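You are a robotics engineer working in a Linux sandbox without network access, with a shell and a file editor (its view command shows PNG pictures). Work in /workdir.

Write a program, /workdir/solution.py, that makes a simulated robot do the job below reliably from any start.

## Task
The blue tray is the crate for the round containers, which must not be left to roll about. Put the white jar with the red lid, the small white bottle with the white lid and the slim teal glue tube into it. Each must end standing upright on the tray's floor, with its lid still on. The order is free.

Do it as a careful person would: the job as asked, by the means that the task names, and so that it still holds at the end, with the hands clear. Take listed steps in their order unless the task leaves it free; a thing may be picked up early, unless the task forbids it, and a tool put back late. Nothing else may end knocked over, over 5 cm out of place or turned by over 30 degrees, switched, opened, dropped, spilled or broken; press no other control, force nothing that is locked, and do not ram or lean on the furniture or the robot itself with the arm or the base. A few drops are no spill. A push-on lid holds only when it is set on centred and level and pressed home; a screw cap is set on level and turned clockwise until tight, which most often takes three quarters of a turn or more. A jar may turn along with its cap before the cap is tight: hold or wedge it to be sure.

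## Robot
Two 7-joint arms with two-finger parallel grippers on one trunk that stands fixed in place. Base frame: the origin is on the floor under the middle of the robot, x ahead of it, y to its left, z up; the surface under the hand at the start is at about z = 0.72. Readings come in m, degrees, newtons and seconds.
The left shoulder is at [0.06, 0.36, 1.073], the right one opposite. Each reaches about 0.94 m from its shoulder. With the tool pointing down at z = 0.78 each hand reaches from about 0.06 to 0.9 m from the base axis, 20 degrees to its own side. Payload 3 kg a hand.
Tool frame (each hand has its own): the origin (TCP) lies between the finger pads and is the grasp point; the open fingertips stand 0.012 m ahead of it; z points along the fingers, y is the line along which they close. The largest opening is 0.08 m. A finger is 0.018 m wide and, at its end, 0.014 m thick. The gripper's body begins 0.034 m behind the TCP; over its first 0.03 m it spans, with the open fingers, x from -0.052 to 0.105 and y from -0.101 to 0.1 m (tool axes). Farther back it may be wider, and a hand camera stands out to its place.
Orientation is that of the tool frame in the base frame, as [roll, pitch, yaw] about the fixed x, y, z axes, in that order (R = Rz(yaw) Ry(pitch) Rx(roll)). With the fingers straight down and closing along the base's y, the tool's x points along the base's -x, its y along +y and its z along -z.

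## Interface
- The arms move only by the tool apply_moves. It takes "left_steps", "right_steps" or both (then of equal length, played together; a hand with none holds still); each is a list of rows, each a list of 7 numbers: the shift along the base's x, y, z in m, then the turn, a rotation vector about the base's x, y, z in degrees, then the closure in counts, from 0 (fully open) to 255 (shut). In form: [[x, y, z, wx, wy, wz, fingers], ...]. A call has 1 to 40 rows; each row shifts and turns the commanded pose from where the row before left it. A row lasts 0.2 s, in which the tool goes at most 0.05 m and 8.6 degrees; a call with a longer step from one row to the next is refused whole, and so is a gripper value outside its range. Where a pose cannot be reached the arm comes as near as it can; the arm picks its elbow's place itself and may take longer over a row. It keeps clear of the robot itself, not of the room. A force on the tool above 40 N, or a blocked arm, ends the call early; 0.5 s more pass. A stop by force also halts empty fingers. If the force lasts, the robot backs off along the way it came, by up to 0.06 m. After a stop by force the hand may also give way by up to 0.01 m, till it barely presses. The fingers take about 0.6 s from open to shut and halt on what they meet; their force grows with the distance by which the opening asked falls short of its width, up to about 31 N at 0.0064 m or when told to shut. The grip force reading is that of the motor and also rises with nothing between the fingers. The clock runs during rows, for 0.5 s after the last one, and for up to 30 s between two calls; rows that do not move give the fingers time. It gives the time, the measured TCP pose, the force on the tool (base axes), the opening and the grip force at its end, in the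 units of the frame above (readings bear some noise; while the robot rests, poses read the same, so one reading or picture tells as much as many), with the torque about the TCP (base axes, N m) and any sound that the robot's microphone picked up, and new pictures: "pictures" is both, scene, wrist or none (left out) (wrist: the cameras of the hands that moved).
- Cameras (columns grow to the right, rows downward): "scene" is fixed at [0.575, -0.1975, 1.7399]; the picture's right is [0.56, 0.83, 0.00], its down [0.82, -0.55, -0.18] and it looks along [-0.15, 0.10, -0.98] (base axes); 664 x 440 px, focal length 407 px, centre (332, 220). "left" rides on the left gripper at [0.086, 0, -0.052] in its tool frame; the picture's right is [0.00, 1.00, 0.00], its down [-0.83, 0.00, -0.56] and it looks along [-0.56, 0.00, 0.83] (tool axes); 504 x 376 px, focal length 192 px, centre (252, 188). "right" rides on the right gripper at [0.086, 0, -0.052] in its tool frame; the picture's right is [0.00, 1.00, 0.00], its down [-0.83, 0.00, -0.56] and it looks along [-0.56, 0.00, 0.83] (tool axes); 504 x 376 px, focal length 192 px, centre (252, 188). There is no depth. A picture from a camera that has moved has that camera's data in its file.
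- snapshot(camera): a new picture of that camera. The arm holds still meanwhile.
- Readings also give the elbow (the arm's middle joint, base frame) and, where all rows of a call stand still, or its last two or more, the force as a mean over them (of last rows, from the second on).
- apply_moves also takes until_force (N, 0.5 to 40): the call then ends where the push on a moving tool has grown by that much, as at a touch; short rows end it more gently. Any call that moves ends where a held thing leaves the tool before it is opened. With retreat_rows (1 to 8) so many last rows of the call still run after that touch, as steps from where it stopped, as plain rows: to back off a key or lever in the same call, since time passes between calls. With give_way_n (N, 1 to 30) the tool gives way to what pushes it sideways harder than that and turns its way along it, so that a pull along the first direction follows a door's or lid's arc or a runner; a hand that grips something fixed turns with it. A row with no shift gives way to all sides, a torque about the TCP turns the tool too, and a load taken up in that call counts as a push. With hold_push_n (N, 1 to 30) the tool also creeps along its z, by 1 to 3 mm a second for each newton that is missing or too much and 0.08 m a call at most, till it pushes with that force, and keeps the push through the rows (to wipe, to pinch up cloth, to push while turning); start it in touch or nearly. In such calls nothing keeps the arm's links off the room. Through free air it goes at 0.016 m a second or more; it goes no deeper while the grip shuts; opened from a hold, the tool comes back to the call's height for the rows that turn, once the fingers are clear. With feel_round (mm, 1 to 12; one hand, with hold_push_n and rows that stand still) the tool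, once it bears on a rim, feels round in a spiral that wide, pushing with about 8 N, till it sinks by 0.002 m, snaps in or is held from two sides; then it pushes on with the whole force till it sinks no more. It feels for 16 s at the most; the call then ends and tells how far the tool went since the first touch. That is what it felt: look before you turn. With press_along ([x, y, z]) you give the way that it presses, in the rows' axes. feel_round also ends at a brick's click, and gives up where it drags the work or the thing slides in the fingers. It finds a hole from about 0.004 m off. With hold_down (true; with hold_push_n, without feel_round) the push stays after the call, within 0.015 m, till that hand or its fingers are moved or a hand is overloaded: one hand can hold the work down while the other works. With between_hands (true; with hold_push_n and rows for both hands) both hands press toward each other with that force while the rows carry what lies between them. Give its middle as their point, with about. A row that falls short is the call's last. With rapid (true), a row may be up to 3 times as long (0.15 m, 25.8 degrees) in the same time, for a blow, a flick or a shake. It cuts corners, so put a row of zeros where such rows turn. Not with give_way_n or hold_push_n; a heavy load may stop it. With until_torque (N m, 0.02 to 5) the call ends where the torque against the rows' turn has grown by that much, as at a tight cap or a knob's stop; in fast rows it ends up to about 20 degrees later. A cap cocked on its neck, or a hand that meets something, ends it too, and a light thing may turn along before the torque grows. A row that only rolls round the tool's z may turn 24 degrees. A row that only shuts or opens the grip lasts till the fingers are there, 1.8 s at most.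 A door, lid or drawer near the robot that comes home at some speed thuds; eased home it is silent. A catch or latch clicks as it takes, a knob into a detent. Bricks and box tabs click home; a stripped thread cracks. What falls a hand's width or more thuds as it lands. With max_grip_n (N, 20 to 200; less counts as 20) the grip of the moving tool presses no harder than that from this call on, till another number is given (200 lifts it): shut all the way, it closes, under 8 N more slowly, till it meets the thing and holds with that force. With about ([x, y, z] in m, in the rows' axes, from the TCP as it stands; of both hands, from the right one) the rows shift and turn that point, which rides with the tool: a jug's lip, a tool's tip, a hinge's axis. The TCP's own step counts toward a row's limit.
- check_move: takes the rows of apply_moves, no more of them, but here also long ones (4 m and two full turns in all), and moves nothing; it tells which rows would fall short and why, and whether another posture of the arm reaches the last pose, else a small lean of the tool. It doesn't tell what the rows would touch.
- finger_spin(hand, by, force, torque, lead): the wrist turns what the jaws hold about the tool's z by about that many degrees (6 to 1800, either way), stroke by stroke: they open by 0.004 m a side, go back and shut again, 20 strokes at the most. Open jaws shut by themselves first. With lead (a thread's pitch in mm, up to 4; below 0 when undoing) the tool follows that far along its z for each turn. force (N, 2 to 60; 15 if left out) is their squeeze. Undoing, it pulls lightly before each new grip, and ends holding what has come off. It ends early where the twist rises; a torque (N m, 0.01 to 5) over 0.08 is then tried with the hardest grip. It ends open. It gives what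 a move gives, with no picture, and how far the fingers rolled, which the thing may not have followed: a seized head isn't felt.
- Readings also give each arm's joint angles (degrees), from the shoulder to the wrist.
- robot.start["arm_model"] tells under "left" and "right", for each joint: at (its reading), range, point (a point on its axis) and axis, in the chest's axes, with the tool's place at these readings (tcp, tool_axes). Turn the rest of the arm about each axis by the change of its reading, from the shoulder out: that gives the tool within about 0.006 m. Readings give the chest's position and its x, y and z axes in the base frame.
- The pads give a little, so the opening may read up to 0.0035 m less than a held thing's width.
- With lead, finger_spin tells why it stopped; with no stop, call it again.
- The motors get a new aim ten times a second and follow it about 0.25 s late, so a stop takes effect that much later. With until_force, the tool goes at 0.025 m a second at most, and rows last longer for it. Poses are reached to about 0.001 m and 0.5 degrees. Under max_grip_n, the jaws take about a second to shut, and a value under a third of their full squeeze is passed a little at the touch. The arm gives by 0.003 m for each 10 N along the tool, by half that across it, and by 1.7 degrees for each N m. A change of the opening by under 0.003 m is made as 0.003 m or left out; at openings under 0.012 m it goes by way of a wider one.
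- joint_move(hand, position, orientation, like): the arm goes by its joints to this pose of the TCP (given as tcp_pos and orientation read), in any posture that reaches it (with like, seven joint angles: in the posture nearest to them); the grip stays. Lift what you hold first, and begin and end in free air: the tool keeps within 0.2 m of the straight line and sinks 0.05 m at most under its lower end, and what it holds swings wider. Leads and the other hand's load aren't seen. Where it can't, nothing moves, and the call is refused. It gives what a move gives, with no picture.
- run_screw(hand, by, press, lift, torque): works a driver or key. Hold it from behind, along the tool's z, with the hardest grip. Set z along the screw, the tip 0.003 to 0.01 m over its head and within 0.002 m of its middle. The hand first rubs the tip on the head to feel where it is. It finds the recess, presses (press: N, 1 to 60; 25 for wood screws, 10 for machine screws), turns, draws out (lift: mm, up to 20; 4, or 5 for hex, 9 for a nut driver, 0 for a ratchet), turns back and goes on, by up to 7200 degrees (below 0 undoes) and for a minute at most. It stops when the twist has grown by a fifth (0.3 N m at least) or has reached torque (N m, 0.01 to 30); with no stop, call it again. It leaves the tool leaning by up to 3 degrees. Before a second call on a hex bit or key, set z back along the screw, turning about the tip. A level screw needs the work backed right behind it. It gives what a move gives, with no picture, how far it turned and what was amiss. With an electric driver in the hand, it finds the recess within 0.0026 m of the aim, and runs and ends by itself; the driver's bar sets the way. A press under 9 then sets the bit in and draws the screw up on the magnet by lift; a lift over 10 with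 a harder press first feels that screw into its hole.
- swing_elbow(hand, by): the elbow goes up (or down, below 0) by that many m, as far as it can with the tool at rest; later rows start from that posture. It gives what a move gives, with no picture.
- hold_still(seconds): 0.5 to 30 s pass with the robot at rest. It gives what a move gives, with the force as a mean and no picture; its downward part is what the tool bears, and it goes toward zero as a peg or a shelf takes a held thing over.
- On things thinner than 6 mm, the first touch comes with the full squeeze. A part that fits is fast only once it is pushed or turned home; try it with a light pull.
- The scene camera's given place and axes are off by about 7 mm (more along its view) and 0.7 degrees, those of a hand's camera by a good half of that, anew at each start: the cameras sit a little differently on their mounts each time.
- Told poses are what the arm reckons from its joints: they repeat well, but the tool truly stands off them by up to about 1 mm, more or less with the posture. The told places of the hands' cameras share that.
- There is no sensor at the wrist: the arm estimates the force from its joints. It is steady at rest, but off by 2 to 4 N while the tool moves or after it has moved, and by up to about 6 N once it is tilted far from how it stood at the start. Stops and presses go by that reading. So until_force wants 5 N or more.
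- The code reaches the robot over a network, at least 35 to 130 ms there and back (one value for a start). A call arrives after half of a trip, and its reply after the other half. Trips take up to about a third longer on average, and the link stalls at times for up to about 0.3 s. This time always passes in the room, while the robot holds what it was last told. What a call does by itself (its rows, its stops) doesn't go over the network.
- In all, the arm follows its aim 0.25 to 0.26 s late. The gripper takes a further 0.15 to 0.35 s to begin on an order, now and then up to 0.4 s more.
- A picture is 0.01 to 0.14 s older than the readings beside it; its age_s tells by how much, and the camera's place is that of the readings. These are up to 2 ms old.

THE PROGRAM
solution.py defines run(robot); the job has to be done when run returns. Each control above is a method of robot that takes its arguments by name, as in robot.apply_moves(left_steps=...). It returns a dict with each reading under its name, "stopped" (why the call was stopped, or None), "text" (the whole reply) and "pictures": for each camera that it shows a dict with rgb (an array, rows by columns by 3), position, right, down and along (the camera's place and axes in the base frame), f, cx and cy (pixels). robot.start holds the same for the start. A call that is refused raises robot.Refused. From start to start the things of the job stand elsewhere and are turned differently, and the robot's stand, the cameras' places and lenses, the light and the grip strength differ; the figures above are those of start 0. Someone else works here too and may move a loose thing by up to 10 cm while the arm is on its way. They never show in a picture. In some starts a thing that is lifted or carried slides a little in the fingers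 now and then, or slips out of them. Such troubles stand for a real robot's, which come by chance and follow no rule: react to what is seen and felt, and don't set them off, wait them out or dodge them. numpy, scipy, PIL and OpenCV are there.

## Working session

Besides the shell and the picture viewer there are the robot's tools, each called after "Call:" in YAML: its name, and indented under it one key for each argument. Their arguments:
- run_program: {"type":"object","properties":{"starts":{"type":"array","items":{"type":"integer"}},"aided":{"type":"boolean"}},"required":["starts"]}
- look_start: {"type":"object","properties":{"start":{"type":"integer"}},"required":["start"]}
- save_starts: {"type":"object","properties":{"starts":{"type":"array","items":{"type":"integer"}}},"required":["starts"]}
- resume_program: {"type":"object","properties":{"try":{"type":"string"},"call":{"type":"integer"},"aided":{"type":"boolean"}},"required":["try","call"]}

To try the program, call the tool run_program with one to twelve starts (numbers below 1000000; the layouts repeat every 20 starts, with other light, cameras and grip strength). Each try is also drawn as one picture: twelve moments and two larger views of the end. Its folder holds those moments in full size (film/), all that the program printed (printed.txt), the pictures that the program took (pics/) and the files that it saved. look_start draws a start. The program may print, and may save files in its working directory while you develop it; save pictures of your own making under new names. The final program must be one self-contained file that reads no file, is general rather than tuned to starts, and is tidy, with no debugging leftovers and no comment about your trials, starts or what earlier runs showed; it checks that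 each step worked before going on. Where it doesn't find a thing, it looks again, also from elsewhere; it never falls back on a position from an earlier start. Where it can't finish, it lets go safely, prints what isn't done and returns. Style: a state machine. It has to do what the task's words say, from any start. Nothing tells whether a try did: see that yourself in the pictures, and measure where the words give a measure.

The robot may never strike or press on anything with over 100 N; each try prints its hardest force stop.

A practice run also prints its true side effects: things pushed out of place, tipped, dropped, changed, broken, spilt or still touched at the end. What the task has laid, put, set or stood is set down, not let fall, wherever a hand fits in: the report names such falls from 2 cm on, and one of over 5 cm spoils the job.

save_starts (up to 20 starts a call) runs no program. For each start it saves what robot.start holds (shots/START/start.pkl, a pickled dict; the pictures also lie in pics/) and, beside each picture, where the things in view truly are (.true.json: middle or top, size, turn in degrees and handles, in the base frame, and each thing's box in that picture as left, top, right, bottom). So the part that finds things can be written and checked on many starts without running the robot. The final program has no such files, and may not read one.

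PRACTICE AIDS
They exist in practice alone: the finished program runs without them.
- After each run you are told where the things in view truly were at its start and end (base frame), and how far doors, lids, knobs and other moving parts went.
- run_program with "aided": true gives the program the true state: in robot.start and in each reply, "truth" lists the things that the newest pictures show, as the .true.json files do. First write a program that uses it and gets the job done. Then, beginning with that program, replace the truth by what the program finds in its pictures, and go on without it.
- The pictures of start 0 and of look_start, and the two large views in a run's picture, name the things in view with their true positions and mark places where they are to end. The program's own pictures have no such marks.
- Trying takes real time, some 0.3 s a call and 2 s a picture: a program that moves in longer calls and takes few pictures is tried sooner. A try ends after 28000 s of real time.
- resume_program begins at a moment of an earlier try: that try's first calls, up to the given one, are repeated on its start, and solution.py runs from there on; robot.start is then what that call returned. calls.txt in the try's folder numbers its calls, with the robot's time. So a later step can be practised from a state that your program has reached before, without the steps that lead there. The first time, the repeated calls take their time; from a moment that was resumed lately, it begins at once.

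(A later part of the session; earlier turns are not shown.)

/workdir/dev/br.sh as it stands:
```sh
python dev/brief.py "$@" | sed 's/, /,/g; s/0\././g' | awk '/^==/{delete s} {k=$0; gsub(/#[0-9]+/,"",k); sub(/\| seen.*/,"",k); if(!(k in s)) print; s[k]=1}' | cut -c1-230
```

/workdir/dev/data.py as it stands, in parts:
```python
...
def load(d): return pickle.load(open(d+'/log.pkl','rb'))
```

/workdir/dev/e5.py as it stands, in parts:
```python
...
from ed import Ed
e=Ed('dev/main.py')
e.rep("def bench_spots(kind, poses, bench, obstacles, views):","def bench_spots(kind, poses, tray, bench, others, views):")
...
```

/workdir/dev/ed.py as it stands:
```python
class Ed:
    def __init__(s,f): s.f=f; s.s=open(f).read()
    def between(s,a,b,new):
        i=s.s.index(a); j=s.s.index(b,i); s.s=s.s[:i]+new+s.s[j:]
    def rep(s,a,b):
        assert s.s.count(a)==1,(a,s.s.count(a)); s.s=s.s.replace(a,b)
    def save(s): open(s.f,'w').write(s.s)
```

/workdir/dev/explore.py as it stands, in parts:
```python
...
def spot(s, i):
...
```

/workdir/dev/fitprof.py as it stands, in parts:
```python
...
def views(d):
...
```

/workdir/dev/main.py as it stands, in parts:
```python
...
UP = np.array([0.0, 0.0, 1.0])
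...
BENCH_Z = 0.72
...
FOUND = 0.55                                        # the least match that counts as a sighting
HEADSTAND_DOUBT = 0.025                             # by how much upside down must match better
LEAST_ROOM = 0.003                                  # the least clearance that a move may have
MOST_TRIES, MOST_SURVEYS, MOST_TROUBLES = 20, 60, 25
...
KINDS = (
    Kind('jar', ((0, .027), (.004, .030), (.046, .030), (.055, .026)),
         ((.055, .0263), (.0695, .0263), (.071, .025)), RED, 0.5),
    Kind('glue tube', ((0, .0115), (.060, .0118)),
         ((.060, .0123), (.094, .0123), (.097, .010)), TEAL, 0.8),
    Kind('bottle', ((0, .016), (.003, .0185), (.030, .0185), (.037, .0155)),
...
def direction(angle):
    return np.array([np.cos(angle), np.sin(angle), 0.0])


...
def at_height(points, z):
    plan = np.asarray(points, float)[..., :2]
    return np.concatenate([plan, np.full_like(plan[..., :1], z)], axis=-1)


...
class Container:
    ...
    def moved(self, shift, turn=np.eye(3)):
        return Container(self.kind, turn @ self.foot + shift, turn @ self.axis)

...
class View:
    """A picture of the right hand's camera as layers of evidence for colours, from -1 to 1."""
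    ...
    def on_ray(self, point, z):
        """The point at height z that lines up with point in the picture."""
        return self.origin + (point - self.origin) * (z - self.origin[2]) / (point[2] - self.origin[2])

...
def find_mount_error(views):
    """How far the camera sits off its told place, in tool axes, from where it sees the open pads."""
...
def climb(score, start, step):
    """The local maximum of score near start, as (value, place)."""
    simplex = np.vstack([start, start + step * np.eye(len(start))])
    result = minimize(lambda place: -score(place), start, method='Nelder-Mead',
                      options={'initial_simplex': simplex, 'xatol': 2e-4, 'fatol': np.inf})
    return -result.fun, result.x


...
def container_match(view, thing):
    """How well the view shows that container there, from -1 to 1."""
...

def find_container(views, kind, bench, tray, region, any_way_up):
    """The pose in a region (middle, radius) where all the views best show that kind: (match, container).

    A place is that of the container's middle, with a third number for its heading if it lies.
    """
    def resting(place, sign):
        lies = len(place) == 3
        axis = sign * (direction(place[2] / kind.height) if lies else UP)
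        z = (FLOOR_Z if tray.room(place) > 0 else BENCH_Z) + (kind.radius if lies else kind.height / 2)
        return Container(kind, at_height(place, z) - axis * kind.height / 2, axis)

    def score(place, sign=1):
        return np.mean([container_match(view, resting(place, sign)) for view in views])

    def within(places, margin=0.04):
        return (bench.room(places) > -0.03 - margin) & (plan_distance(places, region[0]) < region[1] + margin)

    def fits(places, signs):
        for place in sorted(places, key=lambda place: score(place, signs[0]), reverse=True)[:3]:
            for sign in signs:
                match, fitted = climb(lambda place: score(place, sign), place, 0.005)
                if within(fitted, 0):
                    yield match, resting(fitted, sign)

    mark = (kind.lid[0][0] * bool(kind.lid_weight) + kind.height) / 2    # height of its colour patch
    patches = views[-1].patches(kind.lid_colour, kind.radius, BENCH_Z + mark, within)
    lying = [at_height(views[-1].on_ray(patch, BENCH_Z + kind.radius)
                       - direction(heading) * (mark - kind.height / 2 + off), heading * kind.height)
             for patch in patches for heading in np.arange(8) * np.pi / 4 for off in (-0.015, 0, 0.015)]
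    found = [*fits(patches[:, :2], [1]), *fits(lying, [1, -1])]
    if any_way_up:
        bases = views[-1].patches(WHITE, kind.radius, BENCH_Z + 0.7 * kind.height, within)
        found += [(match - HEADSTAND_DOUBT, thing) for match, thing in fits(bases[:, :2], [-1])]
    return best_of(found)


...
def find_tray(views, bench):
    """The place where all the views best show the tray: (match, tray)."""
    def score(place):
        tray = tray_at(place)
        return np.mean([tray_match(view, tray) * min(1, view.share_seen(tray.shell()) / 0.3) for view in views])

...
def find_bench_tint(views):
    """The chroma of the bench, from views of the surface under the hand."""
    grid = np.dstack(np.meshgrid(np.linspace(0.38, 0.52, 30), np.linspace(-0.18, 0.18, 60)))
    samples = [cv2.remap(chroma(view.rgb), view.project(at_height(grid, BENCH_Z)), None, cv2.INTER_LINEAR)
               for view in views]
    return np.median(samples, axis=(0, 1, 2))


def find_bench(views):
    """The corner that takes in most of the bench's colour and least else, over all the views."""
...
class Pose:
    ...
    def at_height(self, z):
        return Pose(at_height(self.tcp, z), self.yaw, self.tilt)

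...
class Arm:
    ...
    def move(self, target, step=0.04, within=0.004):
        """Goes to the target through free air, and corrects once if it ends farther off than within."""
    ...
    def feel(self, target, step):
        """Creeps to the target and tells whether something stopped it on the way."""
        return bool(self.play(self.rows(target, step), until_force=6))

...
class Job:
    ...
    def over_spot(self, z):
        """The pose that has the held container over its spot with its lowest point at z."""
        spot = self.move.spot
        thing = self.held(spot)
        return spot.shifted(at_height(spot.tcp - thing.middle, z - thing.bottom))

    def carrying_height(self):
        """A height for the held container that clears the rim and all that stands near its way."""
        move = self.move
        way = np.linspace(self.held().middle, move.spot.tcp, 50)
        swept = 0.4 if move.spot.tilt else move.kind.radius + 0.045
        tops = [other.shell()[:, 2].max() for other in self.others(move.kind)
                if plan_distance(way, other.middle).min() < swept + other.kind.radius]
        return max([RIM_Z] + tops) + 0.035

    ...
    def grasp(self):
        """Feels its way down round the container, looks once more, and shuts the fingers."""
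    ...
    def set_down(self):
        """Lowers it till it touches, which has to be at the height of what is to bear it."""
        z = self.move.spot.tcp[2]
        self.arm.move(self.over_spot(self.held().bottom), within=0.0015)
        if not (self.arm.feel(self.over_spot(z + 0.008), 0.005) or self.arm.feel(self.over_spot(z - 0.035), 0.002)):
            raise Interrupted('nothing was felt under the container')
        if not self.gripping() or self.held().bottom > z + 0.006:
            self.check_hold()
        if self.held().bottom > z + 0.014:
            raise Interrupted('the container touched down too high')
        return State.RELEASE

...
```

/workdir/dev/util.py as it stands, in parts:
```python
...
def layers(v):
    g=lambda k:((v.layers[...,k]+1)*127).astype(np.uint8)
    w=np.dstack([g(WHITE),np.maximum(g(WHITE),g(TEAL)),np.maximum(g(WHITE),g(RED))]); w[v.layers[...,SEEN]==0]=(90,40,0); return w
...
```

View /tmp/v.png

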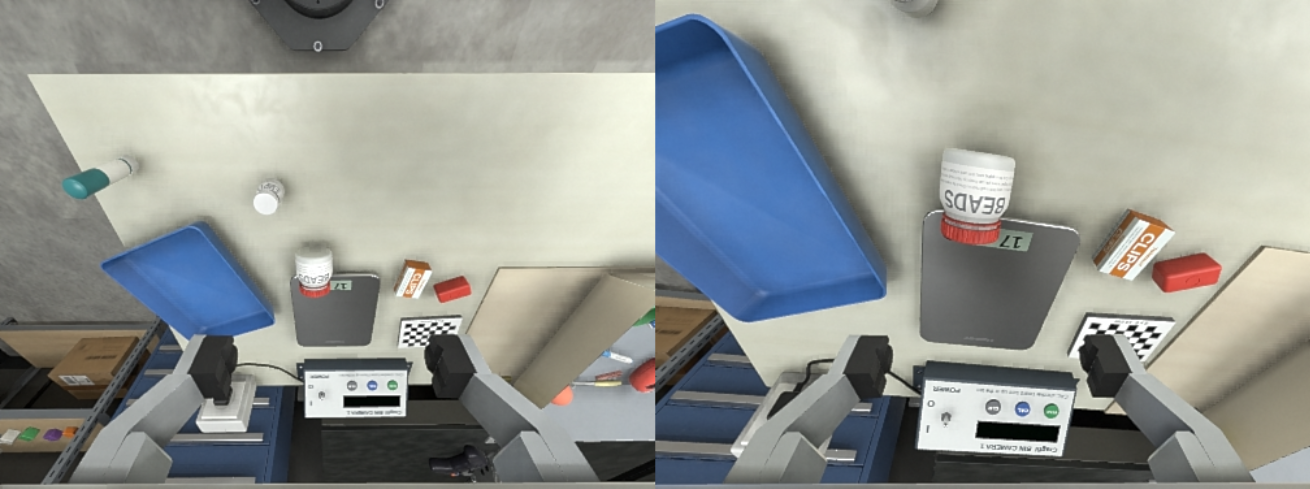

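```bash
cd /workdir && cp dev/main.py dev/main_v5.py && cat > dev/e6.py <<'EOF'
import sys; sys.path.insert(0,'dev')
from ed import Ed
e=Ed('dev/main.py')
e.rep('''def find_container(views, kind, bench, tray, region, any_way_up):''','''def find_container(views, kind, bench, tray, region, has_fallen):''')
e.rep('''    def score(place, sign=1):
        return np.mean([container_match(view, resting(place, sign)) for view in views])
''','''    def score(place, sign=1):
        return joint_match(resting(place, sign))

    def joint_match(thing):
        return np.mean([container_match(view, thing) for view in views])

    def propped(thing):
        """The best fit with it resting on something else, which has to match clearly better."""
        match, shift = climb(lambda shift: joint_match(thing.moved(shift)), 0.01 * UP, 0.008)
        return match - PROPPED_DOUBT if 0 < shift[2] < 0.03 else -1, thing.moved(shift)
''')
e.rep('''    if any_way_up:
''','''    if has_fallen:
''')
e.rep('''fits(bases[:, :2], [-1])]
''','''fits(bases[:, :2], [-1])]
        found += [propped(thing) for _, thing in found if thing.axis[2] >= 0]
''')
e.rep('''HEADSTAND_DOUBT = 0.025                             # by how much upside down must match better
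''','''HEADSTAND_DOUBT, PROPPED_DOUBT = 0.025, 0.05        # by how much these rare poses must match better
''')
e.rep("swept = 0.4 if move.spot.tilt else","swept = 0.4 if abs(move.spot.tilt - move.grasp.tilt) > 0.1 else")
e.save()
EOF
python dev/e6.py; cat > dev/t34.py <<'EOF'
# close views of fallen things: old fit against the fit that lets them rest on something
import sys,glob,pickle,re,time; sys.path.insert(0,'dev')
import main as N, main_v5 as O, numpy as np
names={'jar':'bead pot','glue tube':'glue stick','bottle':'pill bottle'}
t0=time.time(); n=0; diff=0
for f in sorted(glob.glob('runs/0*/log.pkl'))[::-1]:
    if time.time()-t0>480: break
    try: L=pickle.load(open(f,'rb'))
    except Exception: continue
    pre=[r for st,r,t in L if st.startswith('prepare')]
    if len(pre)<3: continue
    done=set(); ctx=None
    for i in range(len(L)-1):
        (s,r,T),(s2,r2,T2)=L[i],L[i+1]
        if not (s.startswith('approach') and s2==s and r2['right_tcp_pos'][2]<r['right_tcp_pos'][2]-.02): continue
        kn=s.split(' ',1)[1]; t=T2.get(names[kn])
        if not t or 'sorting tray' not in T2: continue
        key=(kn,tuple(np.round(t['centre'],2)))
        if key in done or (t['tilt']<30 and i%5): continue
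        done.add(key)
        if ctx is None:
            me=N.find_mount_error([N.View(x) for x in pre[:2]]); me=np.zeros(3) if me is None else me
            ctx=N.find_bench_tint([N.View(x,0.,me) for x in pre[:2]]),me
            bench=N.find_bench([N.View(x,*ctx) for x in pre]); tray=N.find_tray([N.View(pre[-1],*ctx)],bench)[1]
        if tray is None: break
        out=[]
        for M in (O,N):
            k=[k for k in M.KINDS if k.name==kn][0]
            m,th=M.find_container([M.View(x,*ctx) for x in (r,r2)],k,bench,tray,(np.array(t['centre']),.06),True)
            out.append((round(float(m),2),None if th is None else np.int32(np.round((th.middle-t['centre'])*1000)).tolist()))
        n+=1
        if out[0]!=out[1]: diff+=1; print(f.split('/')[1],i,kn,t['centre'],t['tilt'],*out,flush=True)
print(n,diff)
EOF
python dev/t34.py
```

```text
035_start10 16 bottle [0.408, -0.011, 0.738] 95 (0.76, [-2, 0, 0]) (0.77, [-6, 0, 8])
034_start33 25 bottle [0.431, 0.037, 0.745] 0 (0.71, [-3, 1, 1]) (0.74, [-7, 3, 10])
034_start33 65 bottle [0.5, 0.194, 0.745] 0 (0.71, [-3, 1, 1]) (0.76, [-9, 1, 13])
031_start10 35 bottle [0.442, 0.149, 0.738] 95 (0.6, [0, 2, 0]) (0.62, [-2, 6, 9])
016_start75 25 bottle [0.381, 0.037, 0.745] 0 (0.77, [-2, 0, 1]) (0.8, [-6, 0, 9])
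016_start73 25 bottle [0.431, 0.037, 0.745] 0 (0.77, [0, 1, 1]) (0.77, [-4, 2, 8])
013_start61 33 bottle [0.316, -0.226, 0.738] 95 (0.69, [-1, 3, 0]) (0.7, [-3, 6, 8])
012_start55 25 bottle [0.381, 0.037, 0.745] 0 (0.78, [-3, 1, 1]) (0.81, [-8, 2, 10])
010_start51 25 bottle [0.377, -0.018, 0.745] 0 (0.82, [1, 1, 1]) (0.82, [-1, -2, 8])
130 9
```

```bash
cd /workdir && n=$(grep -n '#27 ' runs/035_start20/out.txt | head -1 | cut -d: -f1); sed -n "$((n)),$((n+6))p" runs/035_start20/out.txt | cut -c1-200; cat > /tmp/a.py <<'EOF'
import sys,pickle,cv2; sys.path.insert(0,'dev')
from main import *
L=pickle.load(open('runs/035_start20/log.pkl','rb'))
pre=[r for st,r,t in L if st.startswith('prepare')]
me=find_mount_error([View(x) for x in pre[:2]]); tint=find_bench_tint([View(x,0.,me) for x in pre[:2]])
V=[View(L[i][1],tint,me) for i in (26,27)]; J=KINDS[0]
for tilt in (90,75):
    a=np.array([np.sin(np.radians(tilt)),0.02,np.cos(np.radians(tilt))]); th=Container(J,np.array([.56,-.002,.756])-a*.034,a)
    print(tilt,[round(float(container_match(v,th)),2) for v in V], climb(lambda s: np.mean([container_match(v,th.moved(s)) for v in V]),np.zeros(3),.005))
cv2.imwrite('/tmp/v.png',np.hstack([V[1].rgb[...,::-1],np.uint8((V[1].layers[...,[0,2,1]]+1)*127)]))
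EOF
python /tmp/a.py
```

```text
    #27 apply 1 t 131.3 [0.5673, 0.0068, 0.8208] [179.9, 0.1, -171.0] gap 0.08 F [-1.4, 0.4, 0.9]  
        truth [('bead', [0.56, -0.002, 0.756], 75), ('glue', [0.392, -0.261, 0.768], 0), ('pill', [0.431, -0.063, 0.745], 0), ('sort', [0.621, -0.219, 0.74], 0)]
      contain jar 0.5 (array([ 0.5417, -0.0046,  0.791 ]), array([-0., -0., -1.]))
      contain glue tube 0.17 (array([ 0.6283, -0.1155,  0.7323]), array([ 0.86,  0.5 , -0.  ]))
      contain bottle 0.53 (array([0.6116, 0.1103, 0.7385]), array([-0.23, -0.97, -0.  ]))
SURVEY JAR
     apply 6 t 134.5 [0.5677, 0.0069, 0.9601] [-179.7, -0.2, -170.5] gap 0.08 F [-0.9, 1.2, 0.1]  
90 [0.68, 0.65] (np.float64(0.6874024868011475), array([-0.00058933, -0.00163534,  0.00268377]))
75 [0.65, 0.64] (np.float64(0.6593227386474609), array([-0.00021713, -0.00148179, -0.00088279]))
```

View /tmp/v.png

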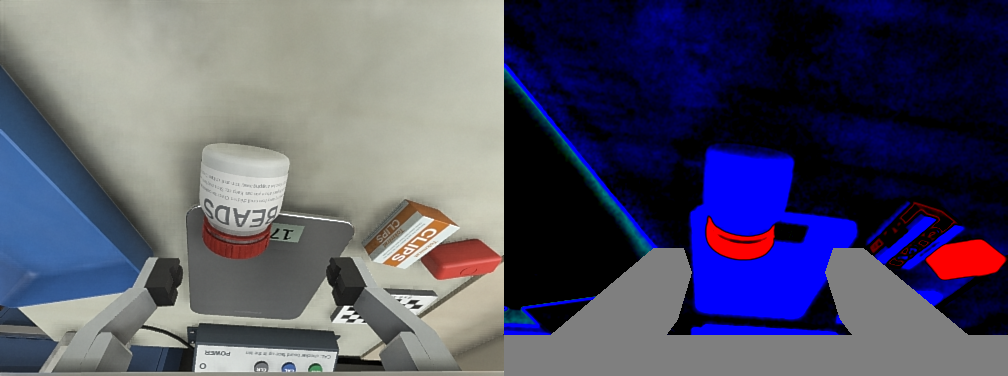

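```bash
cd /workdir && cp dev/main_v5.py dev/main.py && cat > dev/e7.py <<'EOF'
import sys; sys.path.insert(0,'dev')
from ed import Ed
e=Ed('dev/main.py')
e.between('''    lying = [at_height(views[-1].on_ray''','''    if any_way_up:''','''    headings = np.arange(8) * np.pi / 4
    lying = [at_height(views[-1].on_ray(patch, BENCH_Z + kind.radius)
                       - direction(heading) * (mark - kind.height / 2 + off), heading * kind.height)
             for patch in patches for heading in headings for off in (-0.015, 0, 0.015)]
    lying += [at_height(region[0], heading * kind.height) for heading in headings]
    found = [*fits([*patches[:, :2], region[0][:2]], [1]), *fits(lying, [1, -1])]
''')
e.rep("swept = 0.4 if move.spot.tilt else","swept = 0.4 if abs(move.spot.tilt - move.grasp.tilt) > 0.1 else")
e.save()
e=Ed('dev/t34.py'); e.rep("if out[0]!=out[1]:","if abs(out[0][0]-out[1][0])>.015 or out[0][1] is None or np.abs(np.subtract(out[0][1],out[1][1])).max()>1:"); e.rep("np.array(t['centre']),.06)","np.array(t['centre'])+(.005,.004,0),.15)"); e.save()
EOF
python dev/e7.py; python dev/t34.py
```

```text
035_start20 26 jar [0.56, -0.002, 0.756] 75 (0.5, [-18, -3, -1]) (0.67, [6, -1, -6])
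130 1
```

```bash
cd /workdir && cat dev/main.py dev/tail.py > solution.py; grep -n 'joint_move' runs/035_start20/calls.txt | head -4; grep -n 'joint 0' runs/035_start20/out.txt | head -4 | cut -c1-60
```

```text
16:16 28.7 s joint_move
48:48 78.7 s joint_move
78:78 126.2 s joint_move
95:95 150.9 s joint_move
41:     joint 0 t 28.7 [0.3796, 0.0204, 1.03] [-179.8, 0.0, 
110:     joint 0 t 78.7 [0.3797, 0.0204, 1.0299] [-179.9, 0.
181:     joint 0 t 126.2 [0.3794, 0.02, 1.03] [179.7, 0.3, 1
224:     joint 0 t 150.9 [0.3787, 0.0201, 1.0303] [-180.0, 0
```

Call:
resume_program:
  try: "035_start20"
  call: 78
  aided: true

```text
start 20: the program ran to its end; ended at 411 s after 169 calls; force stops 0; side effects: none; picture: runs/036_start20/film.png
truly, at the start (base frame, m): bead pot middle [0.431, 0.087, 0.754], turned -90.0 degrees; sorting tray top [0.621, -0.219, 0.724], turned -68.0 degrees; pill bottle middle [0.431, -0.063, 0.745], turned -90.0 degrees; glue stick middle [0.302, -0.222, 0.768], turned 74.0 degrees; kitchen scale middle [0.7, 0.035, 0.729], turned -90.0 degrees; kitchen scale tare button middle [0.614, -0.02, 0.739], slid to -0.0 (shut 0.0, open 0.002); clip box middle [0.605, 0.178, 0.733], turned -10.0 degrees; bead pot lid middle [0.431, 0.087, 0.785], turned -90.0 degrees; CLR button middle [0.922, 0.08, 0.771], slid to -0.0 (shut 0.0, open 0.002); long toy block middle [0.63, 0.26, 0.735], turned -65.0 degrees; pill bottle lid middle [0.431, -0.063, 0.767], turned -90.0 degrees; CAL button middle [0.922, 0.13, 0.771], slid to -0.0 (shut 0.0, open 0.002); checker board middle [0.775, 0.25, 0.725], turned -86.0 degrees; SCAN button middle [0.922, 0.18, 0.771], slid to -0.0 (shut 0.0, open 0.002); sorting tray middle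 [0.621, -0.219, 0.74], turned -68.0 degrees; camera console cord middle [0.929, -0.149, 0.727]
truly, at the end (base frame, m): bead pot middle [0.673, -0.198, 0.758], turned 13.0 degrees; sorting tray top [0.621, -0.219, 0.724], turned -68.0 degrees; pill bottle middle [0.557, -0.25, 0.749], turned -49.0 degrees; glue stick middle [0.596, -0.199, 0.772], turned 102.0 degrees; pill bottle lid middle [0.557, -0.25, 0.771], turned -49.0 degrees; bead pot lid middle [0.673, -0.198, 0.789], turned 13.0 degrees; sorting tray middle [0.621, -0.219, 0.74], turned -68.0 degrees
truly, parts that move: kitchen scale tare button slides from 0 (shut) to 2 (open) mm: -0 at the start, -0 to -0 on the way, -0 at the end; CLR button slides from 0 (shut) to 2 (open) mm: -0 at the start, -0 to -0 on the way, -0 at the end; CAL button slides from 0 (shut) to 2 (open) mm: -0 at the start, -0 to -0 on the way, -0 at the end; SCAN button slides from 0 (shut) to 2 (open) mm: -0 at the start, -0 to -0 on the way, -0 at the end; console power switch turns from -22 (shut) to 22 (open) degrees: -22 at the start, -22 to -22 on the way, -22 at the end
Done: all three containers stand in the tray.
```

```bash
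cd /workdir && cp dev/main.py solution.py && sh dev/br.sh $(ls -d runs/*_start20 | tail -1) | tail -14
```

```text
== runs/036_start20
   PREP SURV
   #6 bead[.56,-.002,.756]/75 glue[.392,-.261,.768] pill[.431,-.063,.745] | seen jar(.71,[.53,.0],9)glu(.72,[.39,-.26],'up')bot(.68,[.43,-.06],'up')
   PLAN APPR:jar#6 GRAS LIFT CARR SET_ RELE SURV
   #14 bead[.405,.101,.75]/97 glue[.392,-.261,.768] pill[.431,-.063,.745] | seen jar(.72,[.42,.07],111)glu(.72,[.39,-.26],'up')bot(.68,[.43,-.06],'up')
   #23 bead[.512,.096,.754] glue[.392,-.261,.768] pill[.431,-.063,.745] | seen jar(.73,[.51,.1],'up')glu(.72,[.39,-.26],'up')bot(.7,[.43,-.06],'up')
   #32 bead[.673,-.198,.758] glue[.392,-.261,.768] pill[.431,-.063,.745] | seen jar(.85,[.67,-.2],'up')glu(.72,[.39,-.26],'up')bot(.69,[.43,-.06],'up')
   PLAN APPR:bot#32 GRAS LIFT CARR SET_ RELE SURV
   #41 bead[.673,-.198,.758] glue[.392,-.261,.768] pill[.557,-.25,.749] | seen jar(.85,[.67,-.2],'up')glu(.72,[.39,-.26],'up')bot(.82,[.56,-.25],'up')
   PLAN APPR:glu#41 GRAS LIFT CARR SET_ RELE SURV
   #48 bead[.673,-.198,.758] glue[.596,-.199,.772] pill[.557,-.25,.749] | seen jar(.8,[.67,-.2],'up')glu(.88,[.6,-.2],'up')bot(.82,[.56,-.25],'up')
   FINI
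```

```bash
cd /workdir && python - <<'EOF'
import sys; sys.path.insert(0,'dev')
from ed import Ed
e=Ed('dev/main.py')
e.rep('''        if not (self.arm.feel(self.over_spot(z + 0.008), 0.005) or self.arm.feel(self.over_spot(z - 0.035), 0.002)):
''','''        if not (self.arm.feel(self.over_spot(z + 0.008), 0.005)
                or self.arm.feel(self.over_spot(z - 0.035), 0.002)):
''')
e.save()
EOF
cp dev/main.py solution.py; python -m pyflakes solution.py 2>/dev/null; python -c "import ast;ast.parse(open('solution.py').read())"; grep -n -i -E 'open\(|pickle|truth|debug|start [0-9]|trial|todo' solution.py; wc -l solution.py; awk 'length>115' solution.py; diff dev/main_v4.py solution.py | grep '^>' | cut -c3- | head -150
```

```text
1047 solution.py
from contextlib import suppress
SHOULDER = np.array([0.06, -0.36])
NEAREST, REACH = 0.31, 0.795                        # from the shoulder in plan, with the fingers down
EASY_JOINTS = [5, -25, 5, 150, 0, 55, 10]           # a posture with the elbow straight up
CLOSE_TILT = np.radians(22)                         # a tilt at which it gets nearer than NEAREST
    def side_grip(self):
        """How far from its foot it is taken when it lies."""
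        return 0.58 * self.height

    @property
            return self.at(self.kind.side_grip) + 0.005 * UP
    def place(self, local):
        return at_height(turned(local, -self.yaw) + self.corner, BENCH_Z)

    headings = np.arange(8) * np.pi / 4
             for patch in patches for heading in headings for off in (-0.015, 0, 0.015)]
    lying += [at_height(region[0], heading * kind.height) for heading in headings]
    found = [*fits([*patches[:, :2], region[0][:2]], [1]), *fits(lying, [1, -1])]
def plan_grasp(thing, obstacles, tilt=0.0):
    twists = np.linspace(-1, 1, 21) * (WRIST_RANGE / 2 if tilt else WRIST_RANGE)
    poses = Pose(thing.grip_point, bearing(thing.foot) + twists, tilt)
    return costs[best], np.min(rooms, axis=0)[best], Pose(poses.tcp, poses.yaw[best], tilt)
    """Ways to deal with a fallen container, best first, as (grasp, opening, poses over its new spot).
    The first of the poses lets it go. If that leaves it lying, a second is to take it up again.
    kind, easiest = thing.kind, bearing(thing.middle)
    low = kind.radius * UP
    again = Pose(low, RIGHTING_YAW, -kind.lean)
        ways = [(heading + np.pi, -kind.lean, [Pose(kind.side_grip * UP, yaw, np.pi / 2 - kind.lean)])
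                for yaw in (RIGHTING_YAW, RIGHTING_YAW - 0.45)]
        ways += [(heading + np.pi, 0.0, [Pose(low, RIGHTING_YAW), again]),
                 (heading, 0.0, [Pose(low, RIGHTING_YAW + np.pi), again])]
        ways = [(easiest + twist, -np.pi / 4, [Pose(low, RIGHTING_YAW, np.pi / 4), again])
                for twist in (0, -0.8, 0.8, -1.6, 1.6)]
    openings = min(FULL_OPENING, 2 * kind.radius + 0.03), kind.narrow_opening
    shifts = np.zeros(3), 0.004 * UP, 0.004 * UP - 0.3 * kind.height * thing.axis
    for yaw, tilt, poses in ways:
        for shift, opening in itertools.product(shifts[:1] if tilt else shifts, openings):
            grasp = Pose(thing.grip_point + shift, easiest + twist, tilt)
                yield grasp, opening, poses
def bench_spots(kind, poses, tray, bench, others, views):
    """Bare places on the bench with room for that kind and for the hand at poses over it, best first."""
    grid = np.dstack(np.meshgrid(np.arange(0.07, 0.28, 0.02), np.arange(0.08, 0.45, 0.02))).reshape(-1, 2)
    spots, obstacles = bench.place(grid), others + [tray]
    rooms = [hand_room(pose.shifted(spots), FULL_OPENING, each) - 0.01 for pose in poses for each in obstacles]
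    rooms += [plan_distance(centres, spots[:, None]).min(axis=-1) - radius - kind.height / 2 - 0.02
              for centres, radius in (each.balls() for each in obstacles)]
    rooms += [-tray.room(spots), plan_distance(spots, SHOULDER) - NEAREST - 0.01]
    surroundings = bench.place(np.maximum(grid[:, None] + 0.11 * CIRCLE, 0.012))
    sums = np.array([sum(view.sums(ring) for view in views) for ring in surroundings])
    bare = sums[:, BENCH] / (sums[:, SEEN] + 100)
    usable = ((np.min(rooms, axis=0) > 0) & (bare > 0.85 * bare.max())
              & (np.abs(twist_at(spots, RIGHTING_YAW)) < WRIST_LIMIT - 0.2))
    return spots[usable][np.argsort((risk(rooms) - 3 * bare)[usable])]
    def unwind(self):
        """Brings the joints back to their easy posture, from which they drift over many moves."""
        with suppress(self.robot.Refused):
            self.reply = self.robot.joint_move(hand='right', position=self.reply['right_tcp_pos'],
                                               orientation=self.reply['right_orientation'], like=EASY_JOINTS)

        swept = 0.4 if abs(move.spot.tilt - move.grasp.tilt) > 0.1 else move.kind.radius + 0.045
        others = self.others(kind)
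        ways = [way for way in fallen_moves(self.things[kind], others + [self.tray]) if self.arm.reaches(way[0])]
        ways = ways[self.misses[kind] % len(ways):]
        for grasp, opening, poses in (way for way in ways if way[0].tilt == ways[0][0].tilt):
            for point in bench_spots(kind, poses, self.tray, self.bench, others, self.bench_views)[:15]:
                if all(self.arm.reaches(pose.shifted(point)) for pose in poses):
                    return Move(kind, grasp, opening, Pose(point, poses[0].yaw, poses[0].tilt))
                    return self.plan_shifting(thing, fallen.middle)
        return None

    def plan_shifting(self, thing, away_from, tilt=0.0):
        """A move that stands a container elsewhere on the bench, if there is one."""
        others = self.others(thing.kind)
        _, room, grasp = plan_grasp(thing, others + [self.tray], tilt)
        poses = [Pose(thing.kind.grip * UP, 0.0, tilt)]
        for point in bench_spots(thing.kind, poses, self.tray, self.bench, others, self.bench_views):
            if room > LEAST_ROOM and plan_distance(point, away_from) > 0.18:
                return Move(thing.kind, grasp, FULL_OPENING, Pose(point, 0.0, tilt))
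        for view in self.bench_views:
            view.hide(self.tray.shell(grow=0.004))
        if not self.hold:
            self.arm.unwind()
        fallen = [kind for kind in kinds if not self.things[kind].upright]
        close = [kind for kind in kinds
                 if kind not in fallen and plan_distance(self.things[kind].foot, SHOULDER) < NEAREST]
        ready = [kind for kind in kinds if kind not in fallen + close]
        moves = itertools.chain((self.plan_fallen(kind) for kind in fallen),
                                (self.plan_shifting(self.things[kind], SHOULDER, CLOSE_TILT) for kind in close),
                                (self.plan_standing(some) for count in range(len(ready), 0, -1)
                                 for some in itertools.combinations(ready, count)))
        above = Pose(move.grasp.tcp, move.grasp.yaw, max(move.grasp.tilt, 0))
        shift = thing.grip_point - planned.grip_point
        move.grasp = Pose(move.grasp.tcp + shift, move.grasp.yaw + swing, move.grasp.tilt)
        self.arm.feel(move.grasp, 0.005)
        if self.arm.pose.tcp[2] > move.grasp.tcp[2] + 0.004:
            raise Interrupted(f'the hand did not get down round the {move.kind.name}')
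        if not (self.arm.feel(self.over_spot(z + 0.008), 0.005)
                or self.arm.feel(self.over_spot(z - 0.035), 0.002)):
```

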